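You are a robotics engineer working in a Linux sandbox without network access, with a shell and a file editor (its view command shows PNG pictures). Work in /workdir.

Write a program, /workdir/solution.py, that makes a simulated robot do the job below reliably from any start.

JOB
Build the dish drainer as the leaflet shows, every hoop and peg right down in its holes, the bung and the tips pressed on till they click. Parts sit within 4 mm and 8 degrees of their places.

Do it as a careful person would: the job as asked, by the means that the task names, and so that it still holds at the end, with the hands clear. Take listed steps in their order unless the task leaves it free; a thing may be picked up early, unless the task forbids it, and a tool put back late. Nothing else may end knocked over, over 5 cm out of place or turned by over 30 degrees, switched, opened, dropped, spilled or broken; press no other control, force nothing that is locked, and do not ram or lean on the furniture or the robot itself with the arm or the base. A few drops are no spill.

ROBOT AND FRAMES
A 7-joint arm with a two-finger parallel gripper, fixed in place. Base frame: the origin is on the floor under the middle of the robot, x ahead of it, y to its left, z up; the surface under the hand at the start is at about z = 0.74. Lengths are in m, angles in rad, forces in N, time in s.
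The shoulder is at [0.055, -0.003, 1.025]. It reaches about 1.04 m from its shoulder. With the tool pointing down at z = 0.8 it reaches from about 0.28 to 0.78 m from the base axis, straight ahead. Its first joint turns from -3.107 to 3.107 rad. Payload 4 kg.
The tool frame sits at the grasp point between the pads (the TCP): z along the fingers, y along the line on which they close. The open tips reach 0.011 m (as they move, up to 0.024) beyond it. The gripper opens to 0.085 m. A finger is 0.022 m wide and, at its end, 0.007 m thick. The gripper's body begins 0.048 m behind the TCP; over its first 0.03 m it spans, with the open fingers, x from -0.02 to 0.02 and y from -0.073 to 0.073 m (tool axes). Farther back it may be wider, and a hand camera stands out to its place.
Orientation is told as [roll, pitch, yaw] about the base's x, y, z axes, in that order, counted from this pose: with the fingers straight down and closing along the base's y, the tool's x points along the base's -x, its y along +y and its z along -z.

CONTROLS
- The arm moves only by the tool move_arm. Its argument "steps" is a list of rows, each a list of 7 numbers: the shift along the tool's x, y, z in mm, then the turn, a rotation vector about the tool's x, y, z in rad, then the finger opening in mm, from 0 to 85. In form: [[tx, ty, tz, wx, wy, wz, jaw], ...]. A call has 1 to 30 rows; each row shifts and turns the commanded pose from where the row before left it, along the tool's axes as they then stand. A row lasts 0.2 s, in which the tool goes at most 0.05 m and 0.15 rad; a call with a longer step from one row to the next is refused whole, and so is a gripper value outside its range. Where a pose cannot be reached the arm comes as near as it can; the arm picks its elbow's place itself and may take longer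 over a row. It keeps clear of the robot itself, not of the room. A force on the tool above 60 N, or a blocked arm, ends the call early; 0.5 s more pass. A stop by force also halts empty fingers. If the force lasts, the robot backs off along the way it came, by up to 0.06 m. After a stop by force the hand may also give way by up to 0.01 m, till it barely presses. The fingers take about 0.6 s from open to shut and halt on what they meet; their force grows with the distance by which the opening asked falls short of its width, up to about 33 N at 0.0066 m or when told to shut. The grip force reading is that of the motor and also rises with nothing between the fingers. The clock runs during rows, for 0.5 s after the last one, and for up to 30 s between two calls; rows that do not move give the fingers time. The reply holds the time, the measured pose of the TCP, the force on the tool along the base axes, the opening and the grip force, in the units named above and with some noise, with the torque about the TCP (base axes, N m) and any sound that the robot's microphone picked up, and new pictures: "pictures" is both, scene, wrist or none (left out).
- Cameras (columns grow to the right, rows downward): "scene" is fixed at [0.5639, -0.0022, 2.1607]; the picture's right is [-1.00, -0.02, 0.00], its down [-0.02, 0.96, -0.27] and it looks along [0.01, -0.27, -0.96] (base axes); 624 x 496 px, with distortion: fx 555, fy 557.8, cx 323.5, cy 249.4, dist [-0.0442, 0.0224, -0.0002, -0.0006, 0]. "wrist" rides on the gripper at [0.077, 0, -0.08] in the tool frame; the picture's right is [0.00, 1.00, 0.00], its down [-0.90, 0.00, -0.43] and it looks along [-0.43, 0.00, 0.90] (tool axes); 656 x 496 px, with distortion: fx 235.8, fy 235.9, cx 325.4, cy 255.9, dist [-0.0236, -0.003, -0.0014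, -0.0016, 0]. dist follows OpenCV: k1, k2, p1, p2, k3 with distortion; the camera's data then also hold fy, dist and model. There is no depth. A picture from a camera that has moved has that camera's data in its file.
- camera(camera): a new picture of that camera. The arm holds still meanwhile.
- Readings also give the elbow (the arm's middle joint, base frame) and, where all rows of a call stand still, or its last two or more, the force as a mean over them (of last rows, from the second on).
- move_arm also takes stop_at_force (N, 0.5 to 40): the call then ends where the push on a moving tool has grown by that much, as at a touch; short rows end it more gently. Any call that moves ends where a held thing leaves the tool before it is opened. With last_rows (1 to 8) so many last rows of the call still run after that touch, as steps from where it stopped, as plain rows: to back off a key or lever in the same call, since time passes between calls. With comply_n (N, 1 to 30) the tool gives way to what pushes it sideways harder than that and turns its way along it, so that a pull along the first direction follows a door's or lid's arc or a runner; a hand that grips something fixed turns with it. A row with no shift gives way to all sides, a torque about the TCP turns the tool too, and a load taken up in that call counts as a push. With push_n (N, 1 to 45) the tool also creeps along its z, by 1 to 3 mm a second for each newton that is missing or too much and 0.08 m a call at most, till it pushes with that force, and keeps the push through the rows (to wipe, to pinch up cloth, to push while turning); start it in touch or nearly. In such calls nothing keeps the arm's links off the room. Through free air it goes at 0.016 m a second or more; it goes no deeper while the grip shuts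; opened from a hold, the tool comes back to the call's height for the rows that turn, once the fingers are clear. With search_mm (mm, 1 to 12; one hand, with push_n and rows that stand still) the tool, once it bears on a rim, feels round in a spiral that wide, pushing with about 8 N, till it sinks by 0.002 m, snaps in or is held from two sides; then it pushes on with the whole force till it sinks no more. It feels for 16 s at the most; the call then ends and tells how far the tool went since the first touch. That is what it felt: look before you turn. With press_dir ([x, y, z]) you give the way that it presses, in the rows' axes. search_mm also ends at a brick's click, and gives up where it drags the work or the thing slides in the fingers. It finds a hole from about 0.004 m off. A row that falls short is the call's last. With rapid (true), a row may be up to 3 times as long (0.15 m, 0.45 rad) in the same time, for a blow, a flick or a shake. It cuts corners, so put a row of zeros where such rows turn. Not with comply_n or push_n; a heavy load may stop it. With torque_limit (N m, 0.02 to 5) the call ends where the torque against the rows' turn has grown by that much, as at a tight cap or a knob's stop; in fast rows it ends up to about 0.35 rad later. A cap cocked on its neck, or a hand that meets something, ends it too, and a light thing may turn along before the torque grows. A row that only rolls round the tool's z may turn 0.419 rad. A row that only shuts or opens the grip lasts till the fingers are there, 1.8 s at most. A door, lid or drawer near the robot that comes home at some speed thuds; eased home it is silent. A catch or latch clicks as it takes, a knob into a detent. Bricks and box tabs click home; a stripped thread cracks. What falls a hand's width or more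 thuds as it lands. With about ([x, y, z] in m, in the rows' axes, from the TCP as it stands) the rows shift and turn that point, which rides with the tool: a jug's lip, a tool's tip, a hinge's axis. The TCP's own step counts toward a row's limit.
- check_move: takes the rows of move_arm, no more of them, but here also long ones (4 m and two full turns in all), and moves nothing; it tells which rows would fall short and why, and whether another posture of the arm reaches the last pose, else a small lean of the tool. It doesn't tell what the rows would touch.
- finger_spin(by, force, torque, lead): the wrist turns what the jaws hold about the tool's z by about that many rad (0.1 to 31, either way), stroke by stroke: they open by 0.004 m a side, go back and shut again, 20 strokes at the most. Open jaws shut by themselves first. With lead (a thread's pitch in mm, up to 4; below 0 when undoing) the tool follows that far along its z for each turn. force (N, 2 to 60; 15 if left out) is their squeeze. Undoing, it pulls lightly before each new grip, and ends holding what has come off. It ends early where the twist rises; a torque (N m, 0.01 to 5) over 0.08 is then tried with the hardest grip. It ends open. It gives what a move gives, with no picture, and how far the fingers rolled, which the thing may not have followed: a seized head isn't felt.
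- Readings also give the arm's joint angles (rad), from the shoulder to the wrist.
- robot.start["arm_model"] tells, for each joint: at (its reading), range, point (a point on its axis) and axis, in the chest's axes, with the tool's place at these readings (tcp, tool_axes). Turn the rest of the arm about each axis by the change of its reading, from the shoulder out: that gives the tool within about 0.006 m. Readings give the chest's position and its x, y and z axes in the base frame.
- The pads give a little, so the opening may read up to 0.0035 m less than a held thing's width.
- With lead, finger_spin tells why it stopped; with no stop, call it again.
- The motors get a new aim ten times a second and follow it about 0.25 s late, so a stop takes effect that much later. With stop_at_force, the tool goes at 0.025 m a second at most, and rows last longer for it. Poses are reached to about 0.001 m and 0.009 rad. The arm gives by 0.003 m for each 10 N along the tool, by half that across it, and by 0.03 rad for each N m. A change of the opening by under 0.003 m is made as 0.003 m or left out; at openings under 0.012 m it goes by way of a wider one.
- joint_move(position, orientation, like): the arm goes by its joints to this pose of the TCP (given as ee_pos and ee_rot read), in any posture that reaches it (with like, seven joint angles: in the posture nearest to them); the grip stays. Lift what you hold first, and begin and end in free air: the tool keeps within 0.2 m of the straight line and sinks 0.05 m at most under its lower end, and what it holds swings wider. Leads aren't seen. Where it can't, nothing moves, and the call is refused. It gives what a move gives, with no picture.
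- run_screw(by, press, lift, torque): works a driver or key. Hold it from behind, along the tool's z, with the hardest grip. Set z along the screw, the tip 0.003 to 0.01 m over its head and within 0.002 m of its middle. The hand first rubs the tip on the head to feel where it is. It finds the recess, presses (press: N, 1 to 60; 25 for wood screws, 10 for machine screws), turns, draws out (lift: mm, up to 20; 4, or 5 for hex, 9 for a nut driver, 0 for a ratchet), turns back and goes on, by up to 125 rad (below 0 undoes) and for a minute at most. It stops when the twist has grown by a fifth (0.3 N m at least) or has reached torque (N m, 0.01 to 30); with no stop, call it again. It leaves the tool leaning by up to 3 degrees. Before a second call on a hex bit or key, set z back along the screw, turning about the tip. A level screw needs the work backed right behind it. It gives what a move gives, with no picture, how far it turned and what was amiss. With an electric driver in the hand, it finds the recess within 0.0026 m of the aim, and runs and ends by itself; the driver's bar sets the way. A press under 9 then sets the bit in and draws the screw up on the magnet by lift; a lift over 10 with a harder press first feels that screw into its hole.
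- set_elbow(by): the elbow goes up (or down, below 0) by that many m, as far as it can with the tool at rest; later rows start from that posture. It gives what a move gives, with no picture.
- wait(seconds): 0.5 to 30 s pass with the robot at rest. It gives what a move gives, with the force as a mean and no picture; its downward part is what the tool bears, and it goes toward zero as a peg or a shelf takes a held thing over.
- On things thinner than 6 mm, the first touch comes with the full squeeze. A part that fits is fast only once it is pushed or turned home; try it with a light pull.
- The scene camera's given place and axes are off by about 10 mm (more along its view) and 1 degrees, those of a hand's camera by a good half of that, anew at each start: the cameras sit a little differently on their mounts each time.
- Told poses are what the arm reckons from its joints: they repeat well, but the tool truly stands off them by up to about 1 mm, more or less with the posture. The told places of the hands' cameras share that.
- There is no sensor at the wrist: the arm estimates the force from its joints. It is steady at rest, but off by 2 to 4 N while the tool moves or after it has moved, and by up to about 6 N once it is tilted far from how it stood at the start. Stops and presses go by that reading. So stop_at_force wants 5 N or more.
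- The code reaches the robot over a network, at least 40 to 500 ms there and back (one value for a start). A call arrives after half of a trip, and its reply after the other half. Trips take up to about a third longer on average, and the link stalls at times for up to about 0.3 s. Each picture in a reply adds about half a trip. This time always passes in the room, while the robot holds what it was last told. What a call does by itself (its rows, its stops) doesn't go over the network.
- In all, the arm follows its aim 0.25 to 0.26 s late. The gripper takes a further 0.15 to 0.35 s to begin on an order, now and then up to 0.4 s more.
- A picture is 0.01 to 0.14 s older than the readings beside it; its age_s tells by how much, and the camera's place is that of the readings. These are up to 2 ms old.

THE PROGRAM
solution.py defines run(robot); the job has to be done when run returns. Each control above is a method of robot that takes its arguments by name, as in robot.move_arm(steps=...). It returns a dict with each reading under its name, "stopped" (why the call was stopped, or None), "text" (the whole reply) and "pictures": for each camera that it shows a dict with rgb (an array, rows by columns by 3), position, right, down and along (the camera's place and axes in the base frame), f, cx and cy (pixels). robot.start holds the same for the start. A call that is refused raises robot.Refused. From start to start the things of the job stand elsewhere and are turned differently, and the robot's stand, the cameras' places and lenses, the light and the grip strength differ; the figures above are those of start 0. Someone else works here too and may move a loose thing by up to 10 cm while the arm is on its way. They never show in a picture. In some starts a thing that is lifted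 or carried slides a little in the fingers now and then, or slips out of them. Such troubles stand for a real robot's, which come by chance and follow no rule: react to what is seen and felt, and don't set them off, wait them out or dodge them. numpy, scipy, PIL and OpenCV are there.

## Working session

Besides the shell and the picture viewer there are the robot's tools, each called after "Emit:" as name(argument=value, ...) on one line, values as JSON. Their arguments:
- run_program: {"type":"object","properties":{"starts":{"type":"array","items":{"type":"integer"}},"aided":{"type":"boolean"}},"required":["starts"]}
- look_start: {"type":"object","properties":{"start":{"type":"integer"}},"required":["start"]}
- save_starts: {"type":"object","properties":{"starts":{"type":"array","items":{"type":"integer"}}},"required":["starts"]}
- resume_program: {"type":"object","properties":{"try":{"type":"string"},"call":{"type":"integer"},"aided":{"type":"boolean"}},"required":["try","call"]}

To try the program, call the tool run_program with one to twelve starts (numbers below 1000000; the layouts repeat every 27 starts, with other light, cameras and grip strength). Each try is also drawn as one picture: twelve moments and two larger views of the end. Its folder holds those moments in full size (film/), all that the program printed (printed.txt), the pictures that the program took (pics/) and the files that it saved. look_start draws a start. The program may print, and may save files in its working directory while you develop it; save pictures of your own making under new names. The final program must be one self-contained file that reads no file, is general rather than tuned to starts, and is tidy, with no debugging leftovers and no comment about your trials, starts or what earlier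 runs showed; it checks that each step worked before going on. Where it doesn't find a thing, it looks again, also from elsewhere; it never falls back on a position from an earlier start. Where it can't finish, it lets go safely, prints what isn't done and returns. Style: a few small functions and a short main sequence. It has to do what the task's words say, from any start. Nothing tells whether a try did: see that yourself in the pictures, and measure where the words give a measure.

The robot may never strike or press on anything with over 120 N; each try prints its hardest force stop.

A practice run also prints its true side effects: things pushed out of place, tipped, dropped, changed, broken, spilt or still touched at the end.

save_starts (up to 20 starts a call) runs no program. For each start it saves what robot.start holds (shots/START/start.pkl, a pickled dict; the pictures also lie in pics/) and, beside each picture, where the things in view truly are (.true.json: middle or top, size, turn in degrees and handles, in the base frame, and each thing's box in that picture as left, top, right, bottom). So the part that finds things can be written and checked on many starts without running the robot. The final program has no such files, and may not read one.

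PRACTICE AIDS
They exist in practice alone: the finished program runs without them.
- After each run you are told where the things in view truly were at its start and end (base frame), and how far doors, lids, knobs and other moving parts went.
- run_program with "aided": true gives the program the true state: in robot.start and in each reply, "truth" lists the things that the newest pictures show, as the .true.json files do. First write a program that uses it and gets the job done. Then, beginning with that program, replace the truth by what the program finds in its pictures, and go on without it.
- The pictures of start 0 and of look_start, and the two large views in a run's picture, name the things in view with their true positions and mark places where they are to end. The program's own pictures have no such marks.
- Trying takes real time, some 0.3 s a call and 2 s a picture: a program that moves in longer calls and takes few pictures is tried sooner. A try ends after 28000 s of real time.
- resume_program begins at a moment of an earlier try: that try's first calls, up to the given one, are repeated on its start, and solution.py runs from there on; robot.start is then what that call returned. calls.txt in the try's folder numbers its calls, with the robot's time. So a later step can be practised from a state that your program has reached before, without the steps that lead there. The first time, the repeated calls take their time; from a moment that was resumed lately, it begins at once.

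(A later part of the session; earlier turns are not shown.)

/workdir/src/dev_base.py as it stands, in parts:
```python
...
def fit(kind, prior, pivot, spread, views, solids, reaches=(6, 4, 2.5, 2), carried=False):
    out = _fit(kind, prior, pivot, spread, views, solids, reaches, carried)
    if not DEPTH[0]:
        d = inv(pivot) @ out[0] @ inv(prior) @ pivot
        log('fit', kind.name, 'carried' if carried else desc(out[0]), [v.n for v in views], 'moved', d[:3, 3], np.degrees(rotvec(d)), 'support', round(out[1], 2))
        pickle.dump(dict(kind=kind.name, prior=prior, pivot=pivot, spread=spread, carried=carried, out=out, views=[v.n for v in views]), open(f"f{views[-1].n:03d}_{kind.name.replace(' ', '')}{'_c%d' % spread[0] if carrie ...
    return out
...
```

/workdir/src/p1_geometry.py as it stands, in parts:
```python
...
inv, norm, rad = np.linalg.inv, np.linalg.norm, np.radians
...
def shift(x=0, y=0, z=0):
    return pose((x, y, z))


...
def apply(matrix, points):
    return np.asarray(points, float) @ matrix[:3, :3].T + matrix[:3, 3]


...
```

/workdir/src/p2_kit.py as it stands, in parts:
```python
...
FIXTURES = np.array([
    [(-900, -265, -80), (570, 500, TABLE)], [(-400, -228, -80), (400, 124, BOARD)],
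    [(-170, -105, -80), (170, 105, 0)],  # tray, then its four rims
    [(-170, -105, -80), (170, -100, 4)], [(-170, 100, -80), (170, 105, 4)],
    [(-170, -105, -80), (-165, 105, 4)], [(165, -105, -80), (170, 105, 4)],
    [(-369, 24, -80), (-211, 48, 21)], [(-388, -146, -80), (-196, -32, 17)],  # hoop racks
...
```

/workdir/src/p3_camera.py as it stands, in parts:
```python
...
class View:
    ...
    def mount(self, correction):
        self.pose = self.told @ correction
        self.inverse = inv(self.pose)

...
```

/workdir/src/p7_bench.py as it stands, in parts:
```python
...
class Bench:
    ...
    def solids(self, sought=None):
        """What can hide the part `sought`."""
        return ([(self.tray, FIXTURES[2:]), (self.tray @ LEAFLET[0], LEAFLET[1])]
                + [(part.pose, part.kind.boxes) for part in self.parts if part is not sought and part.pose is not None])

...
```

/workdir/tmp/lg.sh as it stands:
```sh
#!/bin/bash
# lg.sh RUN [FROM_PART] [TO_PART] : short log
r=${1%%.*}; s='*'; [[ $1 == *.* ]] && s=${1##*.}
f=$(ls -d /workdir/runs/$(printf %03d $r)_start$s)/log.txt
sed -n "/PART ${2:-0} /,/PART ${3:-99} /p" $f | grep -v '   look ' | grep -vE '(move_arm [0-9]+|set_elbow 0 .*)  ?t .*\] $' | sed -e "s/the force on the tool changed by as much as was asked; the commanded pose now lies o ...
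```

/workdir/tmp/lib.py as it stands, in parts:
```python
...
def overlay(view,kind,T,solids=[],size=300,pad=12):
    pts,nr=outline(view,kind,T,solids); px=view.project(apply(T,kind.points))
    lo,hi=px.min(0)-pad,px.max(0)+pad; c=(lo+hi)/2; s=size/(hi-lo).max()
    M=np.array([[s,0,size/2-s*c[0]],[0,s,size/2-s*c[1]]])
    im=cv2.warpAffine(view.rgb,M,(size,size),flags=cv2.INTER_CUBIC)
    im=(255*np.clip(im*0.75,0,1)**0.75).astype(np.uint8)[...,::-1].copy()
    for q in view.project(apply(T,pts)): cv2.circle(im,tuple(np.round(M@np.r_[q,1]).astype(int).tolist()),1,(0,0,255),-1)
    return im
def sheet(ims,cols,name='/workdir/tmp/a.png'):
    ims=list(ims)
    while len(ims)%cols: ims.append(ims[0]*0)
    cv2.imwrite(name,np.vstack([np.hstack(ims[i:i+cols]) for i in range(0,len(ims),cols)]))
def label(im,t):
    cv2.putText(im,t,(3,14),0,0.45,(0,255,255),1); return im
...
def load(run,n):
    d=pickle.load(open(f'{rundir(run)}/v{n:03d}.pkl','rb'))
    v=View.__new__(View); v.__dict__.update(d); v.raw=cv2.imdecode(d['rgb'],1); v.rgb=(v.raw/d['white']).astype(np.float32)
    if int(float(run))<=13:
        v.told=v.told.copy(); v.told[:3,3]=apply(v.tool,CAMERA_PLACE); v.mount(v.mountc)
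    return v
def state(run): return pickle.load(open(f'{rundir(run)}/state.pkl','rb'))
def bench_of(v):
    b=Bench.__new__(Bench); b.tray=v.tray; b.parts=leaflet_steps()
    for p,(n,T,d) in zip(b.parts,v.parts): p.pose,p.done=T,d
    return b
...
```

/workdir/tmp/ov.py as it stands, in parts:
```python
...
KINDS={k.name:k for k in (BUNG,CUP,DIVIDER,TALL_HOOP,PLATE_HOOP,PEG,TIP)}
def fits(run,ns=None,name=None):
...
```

View /workdir/runs/017_start3/film.png

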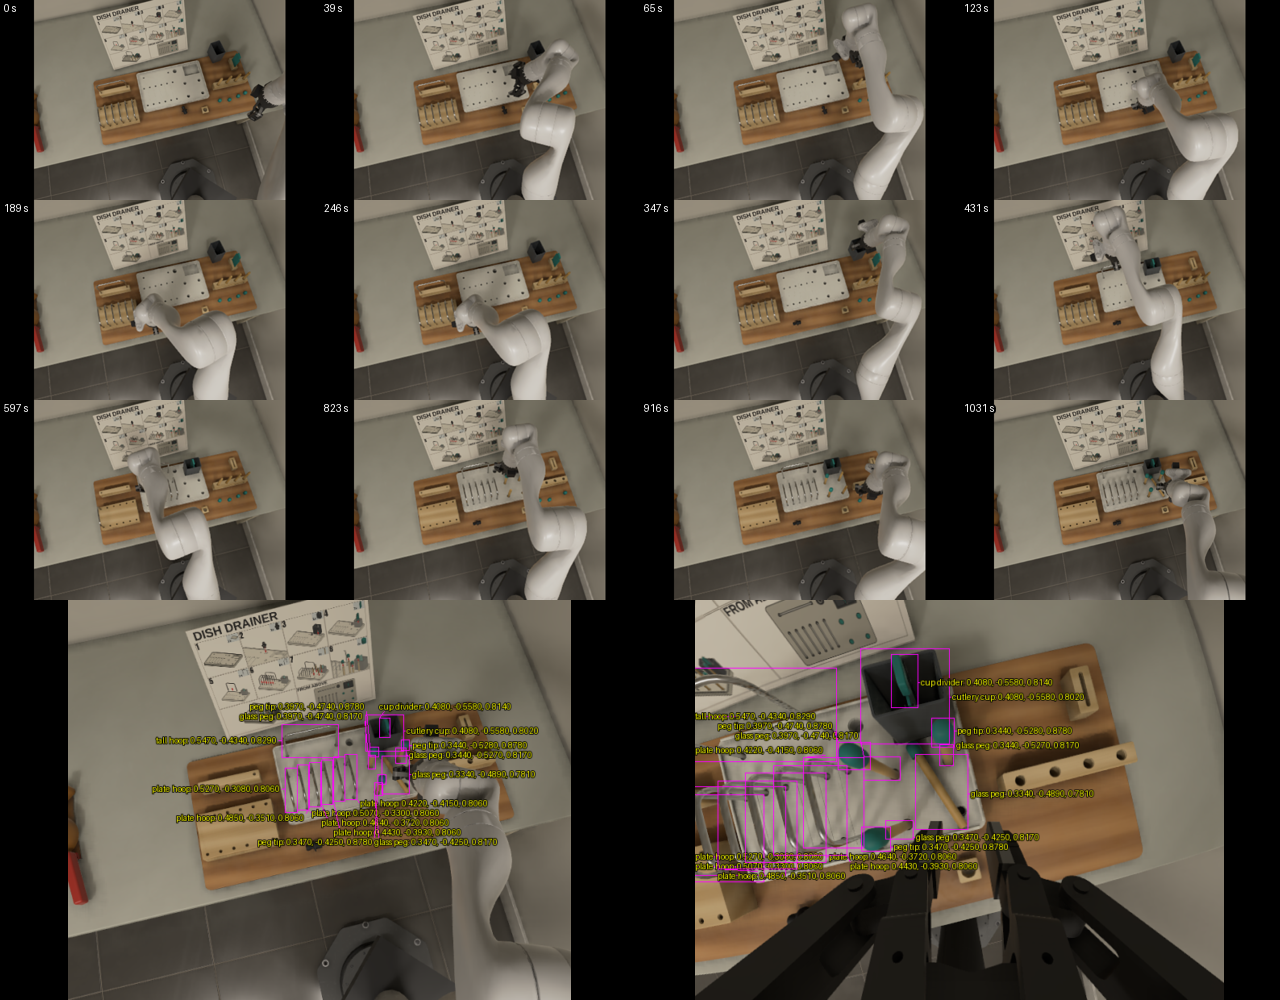

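```bash
cd /workdir; W=190 bash tmp/lg.sh 17.3 0 1 | grep -E 'identify|PLAN'; echo; W=190 bash tmp/lg.sh 17.1 0 1 | grep -E 'identify|PLAN'; echo;  W=190 bash tmp/lg.sh 17.1 14 15 | grep -E 'identify|PLAN'; echo; W=170 bash tmp/lg.sh 17.3 17 | grep -v truth | tail -22; echo;  W=170 bash tmp/lg.sh 17.8 9 | grep -v truth | head -8; for s in 0 1 3; do grep -E 'carried| touch' runs/017_start$s/log.txt | grep -B2 -E 'touch \[.* -[3-9]\.[0-9 ]\]' | cut -c1-120; done
```

```text
[48] identify bung [  28.  -140.    -4.5] [12, 13, 14] -> [  31.  -157.2  -10.4] lean 89.0 dir 98 spin 97.9 0.69 2.8s
[48] PLAN bung stage opening 30 spot [ 0.  0. 17.] pick [  26.1 -124.8    7.2] lean 1.8 dir -138 spin -82.1 | put [-133.5 -170.     7. ] lean 0.0 dir -153 spin -0.0 0.4s
[73] identify bung [-116.  -172.    -4.5] [17, 18, 19] -> [ -99.  -169.9  -10.3] lean 90.1 dir -179 spin -178.6 0.69 3.2s
[73] PLAN bung stage opening 30 spot [ 0.  0. 17.] pick [-132.  -171.5    6.6] lean 2.5 dir -91 spin 1.4 | put [-133.5 -170.     7. ] lean 0.0 dir -153 spin -0.0 1.4s
[97] identify bung [-116.  -172.    -4.5] [22, 23, 24] -> [ -99.7 -169.6  -10.9] lean 89.4 dir -179 spin -179.0 0.67 3.1s
[97] PLAN bung stage opening 30 spot [ 0.  0. 17.] pick [-132.5 -169.9    6.4] lean 1.1 dir 59 spin 1.0 | put [-133.5 -170.     7. ] lean 0.0 dir -153 spin -0.0 2.8s
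[121] identify bung [-116.  -172.    -4.5] [27, 28, 29] -> [-100.1 -169.4  -10.5] lean 90.1 dir -179 spin -179.1 0.7 3.0s
[121] PLAN bung stage opening 30 spot [ 0.  0. 17.] pick [-133.1 -169.3    6.5] lean 2.3 dir 94 spin 0.9 | put [-133.5 -170.     7. ] lean 0.0 dir -153 spin -0.0 2.4s

[44] identify bung [  64.  -160.    -4.5] [12, 13, 14] -> [  55.1 -143.2   -9.5] lean 90.2 dir -61 spin -60.8 0.78 4.0s
[44] PLAN bung stage opening 30 spot [ 0.  0. 17.] pick [  71.4 -172.     7.4] lean 0.8 dir 15 spin -60.8 | put [-106.5 -170.     7. ] lean 0.0 dir 180 spin -0.0 0.8s
[69] identify bung [-124.  -172.    -4.5] [17, 18, 19] -> [-140.5 -170.2  -10. ] lean 89.5 dir 0 spin 0.1 0.71 3.6s
[69] PLAN bung stage opening 30 spot [ 3.  0. 21.] pick [ -94.9 -169.2    7.4] lean 44.6 dir 3 spin -179.9 | put [-43.6 -25.6  45.8] lean 45.0 dir 15 spin 15.0 1.5s
[97] identify bung [-64.  -32.   19.5] [22, 23, 24] -> [-64.7 -32.6   1. ] lean 0.3 dir -154 spin 143.6 0.85 2.7s
[97] PLAN bung seat opening 30 spot [ 0.  0. 14.] pick [-64.9 -32.7  48. ] lean 0.3 dir -154 spin -66.4 | put [30. 72. 29.] lean 0.0 dir 105 spin -75.0 1.2s

[370] identify tip [ 420.  -104.   -23.5] [70, 71, 72] -> [ 409.  -104.6  -23.9] lean 94.7 dir 4 spin 4.4 0.74 0.6s
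[370] PLAN tip stage opening 32 spot [ 0.  0. 19.] pick [ 420.5 -103.7   -5.8] lean 4.7 dir 6 spin -175.6 | put [-119.5 -170.     4. ] lean 0.0 dir -153 spin -0.0 1.1s
[396] identify tip [-124.  -172.   -13.5] [75, 76, 77] -> [-113.6 -172.3  -14.2] lean 93.2 dir 178 spin 177.6 0.7 0.6s
[396] PLAN tip stage opening 32 spot [ 0.  0. 19.] pick [-124.6 -171.9    4.2] lean 3.2 dir 178 spin -2.4 | put [-119.5 -170.     4. ] lean 0.0 dir -153 spin -0.0 1.2s
[420] identify tip [-124.  -168.   -13.5] [80, 81, 82] -> [-113.2 -169.8  -14.5] lean 92.8 dir 179 spin 178.6 0.8 0.5s
[420] PLAN tip stage opening 32 spot [ 0.  0. 19.] pick [-124.2 -169.5    4. ] lean 2.8 dir 178 spin -1.4 | put [-119.5 -170.     4. ] lean 0.0 dir -153 spin -0.0 1.1s
[444] identify tip [-124.  -172.   -13.5] [85, 86, 87] -> [-114.2 -171.2  -14.2] lean 92.7 dir 179 spin 178.9 0.77 0.6s
[444] PLAN tip stage opening 32 spot [ 0.  0. 19.] pick [-125.1 -171.     4.3] lean 2.7 dir -180 spin -1.1 | put [-119.5 -170.     4. ] lean 0.0 dir -153 spin -0.0 1.2s

[485] fit tip carried [96] moved [-0.6 -0.1  0.3] [ 0.2 -1.8  0. ] support 0.54
[485] fit tip carried [96] moved [-3.4  0.   4.4] [3.5 0.8 0. ] support 0.67
[485] fit peg [140.5 -75.1 -17.1] lean 0.3 dir 73 spin 14.9 [96] moved [-0.3 -0.5 -0.1] [ 0.2  0.1 -0.1] support 0.7
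[487]    move_arm 10 {saf: 8} t 989.3 [139.  -70.1 130.4] F [-0.7, 0.3, 1.2] w 17.6 ["stopped in row 9: FORCE"]
[487] touch [ 1.3 -0.   4.7] lean 0.3 dir 103 spin 0.2
[488]    move_arm 10 {'push_n': 22} t 992.0 [140.1 -66.7 121.9] F [1.0, -0.4, 22.8] w 17.6 
[489]    move_arm 7 {'push_n': 1} t 994.0 [139.1 -70.4 122.7] F [0.8, -0.3, 1.9] w 17.6 
[489] pressed [ 1.   0.2 -2.9] lean 0.1 dir 99 spin 0.2
[490]    move_arm 6 {saf: 15} t 995.9 [139.1 -70.6 144. ] F [1.3, -0.7, 1.3] w 17.6 
[493] fit tip carried [97] moved [ 0.3 -0.3  0.1] [ 0.4 -0.1  0.1] support 0.48
[493] fit tip carried [97] moved [0.4 0.  0. ] [ -2.7 -26.   -0. ] support 0.81
[493] fit peg [140.5 -75.  -17.1] lean 0.3 dir 104 spin 14.9 [97] moved [ 0.2 -0.  -0. ] [-0.1  0.1 -0. ] support 0.24
[495]    move_arm 10 {saf: 8} t 1002.4 [138.6 -78.6 138.4] F [2.3, 0.2, 1.9] w 17.6 ["stopped in row 6: FORCE"]
[495] touch [ 0.6 -1.4 14.9] lean 0.2 dir 89 spin 0.1
[496]    move_arm 10 {'push_n': 12, 'search_mm': 3} t 1019.7 [137.5 -76.7 136.1] F [2.0, -0.4, 8.9] w 17.6 ['the tool went since the first touch: [0.0021, -0.0012, -0.002
[497]    move_arm 7 {'push_n': 1} t 1021.8 [138.2 -79.1 137.7] F [1.8, -0.4, 1.1] w 17.6 
[497] searched [ 0.6 -0.8 14.2] lean 0.2 dir 39 spin 0.2
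[498]    move_arm 10 {'push_n': 22} t 1024.7 [139.1 -73.2 130.9] F [4.0, -1.1, 21.4] w 17.6 ['heard: snap']
[499]    move_arm 7 {'push_n': 1} t 1026.7 [137.8 -79.3 133.4] F [1.6, 1.1, 0.8] w 17.6 
[499] pressed [ 0.9 -0.3  9.8] lean 0.2 dir -74 spin -0.3
[503] fit tip [140.4 -74.5  92.9] lean 0.0 dir 0 spin 149.9 [98] moved [0. 0. 0.] [ 0.  0. -0.] support 0.0
[503] placed [0. 0. 0.] lean 0.0 dir 0 spin -0.0 0.0

[289] === PART 9 plate hoop
[289] PLAN plate hoop seat opening 20 spot [ 0.   0.  12.1] pick [-372.   -89.    88.1] lean 0.0 dir 90 spin -90.0 | put [-145.   -30.    91.1] lean 0.0 dir 90 spin -90.0
[292] fit plate hoop [-371.2  -90.8  -20. ] lean 0.2 dir 102 spin 90.1 [59] moved [-1.7  0.6  0. ] [0.1 0.2 0.1] support 0.71
[294]    move_arm 9 {saf: 9} t 633.5 [-370.6  -90.7   88. ] F [1.0, 4.3, 1.8] w 19.9 
[296]    move_arm 13 {saf: 15} t 637.2 [-370.5  -90.5  120.6] F [0.8, 2.5, -1.6] w 0.0 ['stopped in row 9: the held thing left the tool; the commanded pose is now the mea
[296] TROUBLE it did not come up Traceback (most recent call last):
  File "solution.py", line 1084, in run
    try: assemble(b, p)
[191] fit tall hoop carried [42] moved [-0.9 -0.   0.1] [ 0.7 -0.1 -0.4] support 0.43
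[191] fit tall hoop carried [42] moved [-5.2 -0.7 14. ] [1.4 1.3 0. ] support 0.63
[193] touch [ 0.5 -0.9 -8. ] lean 0.2 dir 88 spin 0.1
[209] fit plate hoop carried [45] moved [-0.   0.4  0.1] [ 0.4 -0.3 -0.4] support 0.77
[209] fit plate hoop carried [45] moved [-1.4  0.5  0.9] [ 0.4  0.3 -0.6] support 0.8
[211] touch [ 0.1 -0.9 -6.7] lean 0.2 dir 10 spin -0.1
--
[501] fit tip carried [98] moved [-1.1 -0.1  0.1] [-0.8 -2.6 -0. ] support 0.49
[501] fit tip carried [98] moved [-0.2 -0.1  0.4] [ -0.6 -14.8  -0. ] support 0.79
[503] touch [ 1.6 -1.2 -4.1] lean 0.3 dir 137 spin -0.0
[208] fit plate hoop carried [44] moved [-0.1  0.3 -0.1] [-1.4  0.   0.1] support 0.73
[208] fit plate hoop carried [44] moved [-0.1  0.3 -0.7] [-1.5  0.2  0.1] support 0.74
[210] touch [ 0.  -0.3 -6.4] lean 0.1 dir 24 spin -0.2
--
[280] fit plate hoop carried [56] moved [-0.2  0.3  0.1] [-0.4 -0.6 -0.1] support 0.66
[280] fit plate hoop carried [56] moved [-4.6  0.5  5.9] [-0.4 -0.3  0. ] support 0.7
[282] touch [ 1.   0.6 -3.4] lean 0.3 dir 130 spin -0.1
[174] fit divider carried [39] moved [0.3 0.1 0.3] [ 0.8 -0.4 -0.3] support 0.56
[174] fit divider carried [39] moved [-3.6  0.3  4.9] [0.8 1.  0.1] support 0.72
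[177] touch [ 1.1 -0.4 -5.8] lean 0.3 dir -107 spin -0.0
--
[211] fit plate hoop carried [45] moved [-0.2  0.3 -0.2] [ 0.8  0.3 -0.3] support 0.85
[211] fit plate hoop carried [45] moved [-2.7 -0.8  4.5] [1.3 2.  1.8] support 0.67
[213] touch [ 0.6 -0.5 -3.3] lean 0.1 dir 155 spin 0.0
--
[283] fit plate hoop carried [57] moved [-0.  -0.  -0.3] [ 0.5 -0.3 -0.3] support 0.86
[283] fit plate hoop carried [57] moved [-0.7 -1.1 -0.1] [1.2 0.9 1.5] support 0.65
[285] touch [ 0.3  0.1 -3.1] lean 0.2 dir 81 spin 0.2
[301] fit plate hoop carried [60] moved [-0.1  0.2  0.1] [ 0.3  0.  -0. ] support 0.64
[301] fit plate hoop carried [60] moved [-4.9 -0.6  6.6] [-0.5  0.6  1.8] support 0.56
[303] touch [ 1.   0.1 -5.7] lean 0.2 dir 19 spin 0.1
```

```bash
cd /workdir; sed -n '/PART 4 /,/PART 5 /p' runs/017_start0/log.txt | grep -v truth | sed -e "s/ j \[[^]]*\]//" | cut -c1-150; cd tmp; cat > t24.py <<'E'
from ov import *
ims=[]
for run,n in (('17.0',42),('17.0',45),('17.0',46),('17.0',48),('17.1',44),('17.3',39),('17.3',96),('17.3',97),('17.0',95),('17.0',98)):
    d=[d for d in fits(run,[n])]
    if not d: continue
    d=[x for x in d if x['carried']] or d
    d=d[0]; v=load(run,n); k=KINDS[d['kind']]; T=d['out'][0]
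    if d['carried']: T=v.tool@T
    ims.append(label(overlay(v,k,T,[(v.tray,FIXTURES[2:])],size=380,pad=25),f"{run} {n} {d['kind']} {d['out'][1]:.2f}"))
sheet(ims,5)
E
python3 t24.py
```

```text
[199] === PART 4 plate hoop
[199] PLAN plate hoop seat opening 20 spot [ 0.   0.  12.1] pick [-212.   -89.    88.1] lean 0.0 dir 90 spin -90.0 | put [  5.  -30.   91.1] lean 0.0 
[200]    move_arm 23  t 428.3 [-211.7  -88.9  119.6] F [0.9, -0.6, -0.8] w 19.9 
[202]    look 44
[202] fit plate hoop [-212.5  -89.9  -20. ] lean 0.4 dir 17 spin 89.9 [44] moved [-0.5  0.7 -0. ] [ 0.4 -0.2 -0.1] support 0.57
[203]    move_arm 1  t 430.5 [-210.9  -89.6  119.7] F [1.3, -0.7, 0.6] w 19.9 
[204]    move_arm 8 {'stop_at_force': 9} t 432.7 [-211.2  -89.3   87.9] F [-0.9, 0.0, 0.7] w 19.9 
[205]    move_arm 1  t 433.9 [-211.2  -89.3   87.9] F [-0.8, 0.0, 0.6] w 5.6 
[206]    move_arm 13 {'stop_at_force': 15} t 437.1 [-210.6  -89.5  137.4] F [-0.5, -0.2, -1.3] w 5.6 
[207]    move_arm 13  t 440.5 [ 28.  -29.9 116.9] F [0.0, -0.8, -0.8] w 5.6 
[209]    look 45
[209] fit plate hoop carried [45] moved [-0.   0.4  0.1] [ 0.4 -0.3 -0.4] support 0.77
[209] fit plate hoop carried [45] moved [-1.4  0.5  0.9] [ 0.4  0.3 -0.6] support 0.8
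[210]    move_arm 3  t 443.2 [  5.1 -29.5 117.5] F [-1.5, -1.2, -0.4] w 5.6 
[211]    move_arm 12 {'stop_at_force': 8} t 446.2 [  5.4 -29.1  84.3] F [1.1, -0.4, 3.2] w 5.6 
[211] touch [ 0.1 -0.9 -6.7] lean 0.2 dir 10 spin -0.1
[212]    move_arm 10 {'push_n': 10} t 448.9 [  5.3 -28.6  84. ] F [-1.0, 1.1, 8.6] w 5.6 
[213]    move_arm 7 {'push_n': 1} t 450.9 [  5.3 -28.9  84.8] F [0.7, -0.3, 0.3] w 5.6 
[213] pressed [ 0.9 -0.9 -6.2] lean 0.1 dir 152 spin -0.1
[214]    move_arm 1  t 452.1 [  5.4 -29.   84.9] F [0.6, -0.2, 1.0] w 14.0 
[215]    move_arm 5  t 453.8 [  4.8 -29.6 116.9] F [0.4, 0.1, -2.5] w 14.0 
[217]    look 46
[217] fit plate hoop [  4.7 -30.6 -17.3] lean 0.5 dir 62 spin 89.6 [46] moved [-0.   0.2 -0.3] [ 0.5  0.2 -0.4] support 0.73
[217] placed [-0.6  0.3 -0.3] lean 0.5 dir -28 spin -0.4 0.7298342207361597
[217] === PART 5 plate hoop
```

View /workdir/tmp/a.png

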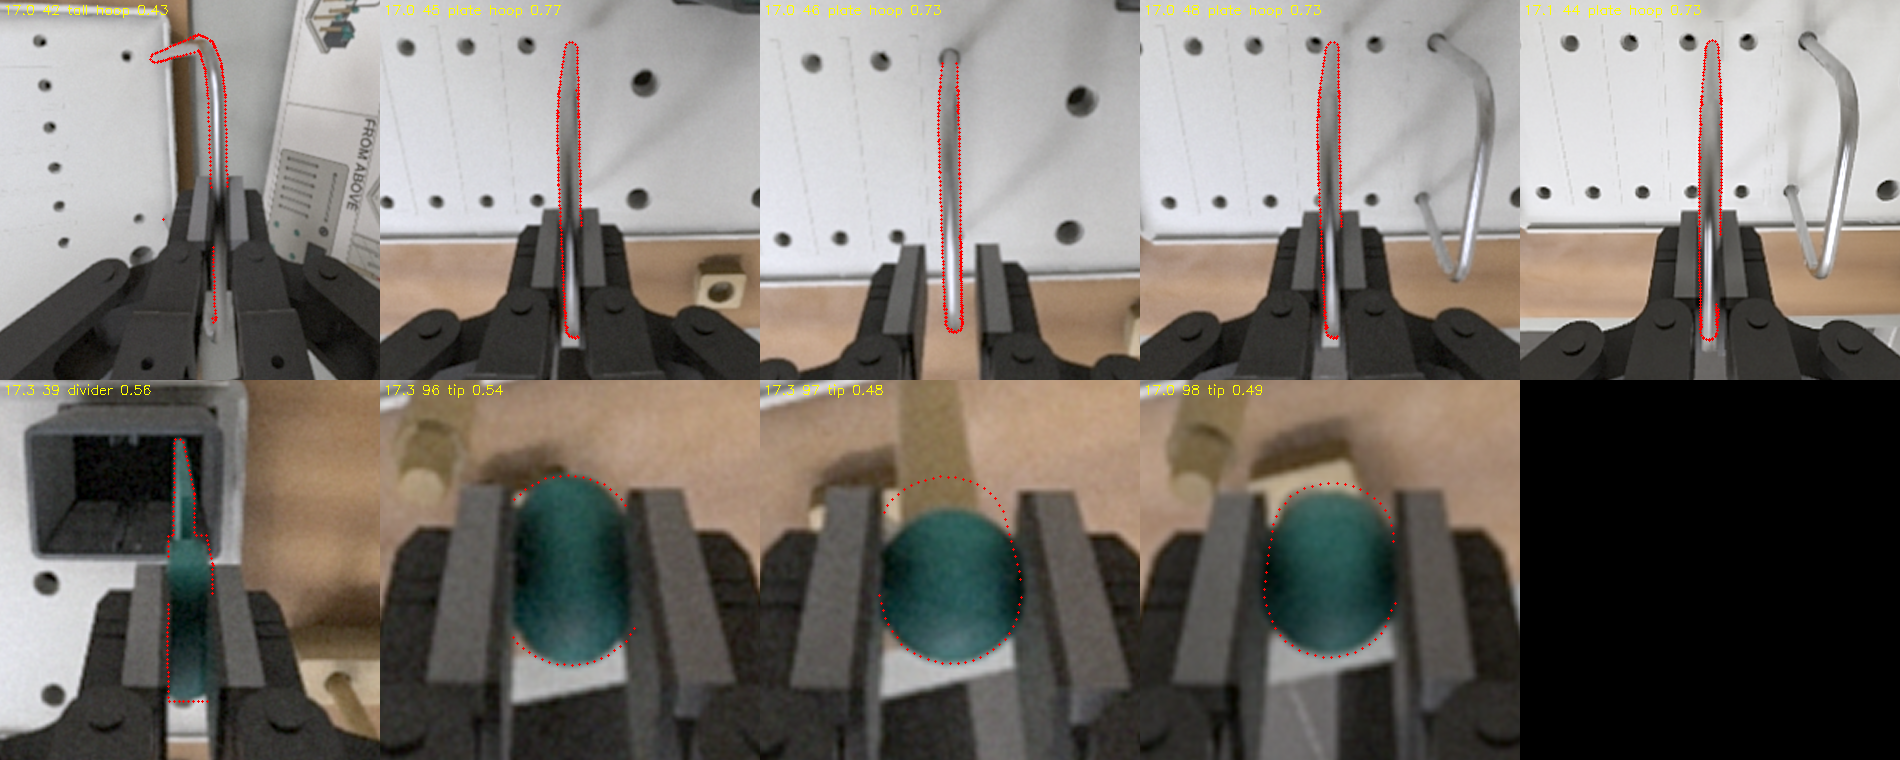

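```bash
cd /workdir/tmp; cat > t25.py <<'E'
from ov import *
for run in ('17.0','17.1','17.3','17.8'):
    st=state(run); tray=st['tray']; vs=[load(run,n) for n in range(1,12)]
    for v in vs[:7]: v.mount(st['mount']); v.rgb=(v.raw/st['white']).astype(np.float32)
    b=bench_of(vs[-1]); tr=[apply(inv(tray),np.multiply(t['centre'],1000)) for t in vs[0].truth+vs[3].truth if 'hoop' in t['name']]
    F=[d for d in fits(run,None,'hoop')]
    picks=[d for d in F if not d['carried'] and d['spread'][2]<0.5]; car=[d for d in F if d['carried'] and d['spread'][0]<1]
    print(run)
    for i,p in enumerate(b.parts[3:10]):
        T,s=fit(p.kind,p.pose,shift(*apply(p.pose,p.kind.middle)),(2,2,.3,.5,.5,1),vs,b.solids(p),(3,2,2,2))
        m=lambda T: (inv(p.rack)@inv(tray)@T@shift(z=50))[:2,3]
        t=min(tr,key=lambda t:norm(t[:2]-p.rack[:2,3]))
        e=inv(car[i]['prior'])@car[i]['out'][0] if i<len(car) else np.eye(4)
        print('  ',i,'multi',m(T),round(s,2),'standoff',m(picks[i]['out'][0]),'truth',apply(inv(p.rack),t)[:2],'in hand foot',e[:3,3])
E
python3 t25.py
```

```text
17.0
   0 multi [-0.06 -0.22] 0.86 standoff [-0.22 -0.81] truth [ 0.05 -1.13] in hand foot [ 1.55 -1.37 -0.3 ]
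   1 multi [-0.98 -0.02] 0.73 standoff [-0.83  0.12] truth [-1.19 -0.69] in hand foot [-0.56  0.22 -0.13]
   2 multi [-0.91  0.28] 0.73 standoff [-0.96 -0.02] truth [-1.23 -0.17] in hand foot [-0.52 -0.34 -0.24]
   3 multi [-1.06  0.65] 0.77 standoff [-0.95 -0.02] truth [-0.56 -0.35] in hand foot [-0.52 -0.57 -0.18]
   4 multi [-1.04  0.77] 0.77 standoff [-1.01  0.17] truth [-1.31 -0.53] in hand foot [-0.15 -0.8  -0.23]
   5 multi [-0.18 -1.44] 0.75 standoff [-0.56 -0.19] truth [-1.35 -0.  ] in hand foot [-1.13 -0.12 -0.22]
   6 multi [-0.47 -0.99] 0.9 standoff [-1.15 -0.03] truth [-0.68 -0.18] in hand foot [-0.64 -0.95 -0.23]
17.1
   0 multi [ 0.29 -0.81] 0.85 standoff [ 0.   -0.87] truth [-0.13 -0.91] in hand foot [-0.11  0.83 -0.12]
   1 multi [-0.74 -0.24] 0.7 standoff [-0.8  -0.41] truth [-0.99 -0.49] in hand foot [ 0.04 -0.29 -0.28]
   2 multi [-0.9   0.08] 0.75 standoff [-1.04 -0.67] truth [-0.32 -0.67] in hand foot [-0.06 -2.69  0.15]
   3 multi [-0.83  0.02] 0.73 standoff [-0.95 -0.55] truth [-1.06 -0.85] in hand foot [ 0.53 -2.72 -0.19]
   4 multi [-0.72  0.15] 0.83 standoff [-0.76 -1.01] truth [-1.09 -0.33] in hand foot [-0.34  0.31 -0.21]
   5 multi [-0.76  0.48] 0.8 standoff [-0.76 -0.75] truth [-0.42 -0.51] in hand foot [ 0.3   0.22 -0.27]
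   6 multi [-1.16  0.52] 0.61 standoff [-1.04 -0.5 ] truth [-1.16 -0.69] in hand foot [-1.19 -0.95 -0.06]
17.3
   0 multi [ 1.39 -1.03] 0.89 standoff [ 0.04 -0.11] truth [ 0.16 -0.76] in hand foot [-1.08  0.97 -0.06]
   1 multi [-0.26 -0.45] 0.7 standoff [-0.1  -0.69] truth [-1.64  0.09] in hand foot [0.27 1.02 0.2 ]
   2 multi [ 0.32 -1.17] 0.74 standoff [ 0.21 -0.55] truth [-0.93 -0.09] in hand foot [-0.36  1.14 -0.11]
   3 multi [ 0.38 -1.47] 0.73 standoff [ 0.1  -0.58] truth [-0.92  0.43] in hand foot [-0.14  1.75 -0.29]
   4 multi [ 0.12 -0.96] 0.76 standoff [ 0.37 -0.35] truth [-0.92 -0.45] in hand foot [ 0.23  0.77 -0.22]
   5 multi [ 0.63 -2.39] 0.68 standoff [ 0.21 -0.5 ] truth [-0.91  0.07] in hand foot [-0.57  0.92  0.3 ]
   6 multi [ 0.32 -2.28] 0.85 standoff [ 0.19 -0.29] truth [-0.9  0.6] in hand foot [-0.07  0.31 -0.14]
17.8
   0 multi [ 0.27 -0.63] 0.88 standoff [ 0.1  -1.05] truth [-0.66 -1.51] in hand foot [-0.66 -0.98 -0.21]
   1 multi [-0.68 -0.1 ] 0.69 standoff [-1.27 -0.61] truth [-1.29 -0.42] in hand foot [-0.43 -0.41 -0.16]
   2 multi [-0.33 -0.65] 0.72 standoff [-1.03 -0.85] truth [-1.45  0.1 ] in hand foot [-0.55  0.14 -0.18]
   3 multi [ 0.51 -1.38] 0.72 standoff [-1.3  -0.71] truth [-1.6  -0.78] in hand foot [-0.5   0.17 -0.23]
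   4 multi [ 1.89 -4.35] 0.84 standoff [-1.38 -0.78] truth [-1.75 -0.26] in hand foot [-1.17 -0.29 -0.15]
   5 multi [-0.65  1.71] 0.65 standoff [-1.83 -0.77] truth [-1.9   0.27] in hand foot [-0.95 -0.33 -0.19]
   6 multi [ 0.22 -2.68] 0.88 standoff [-1.57 -0.78] truth [-2.05 -0.62] in hand foot [0. 0. 0.]
```

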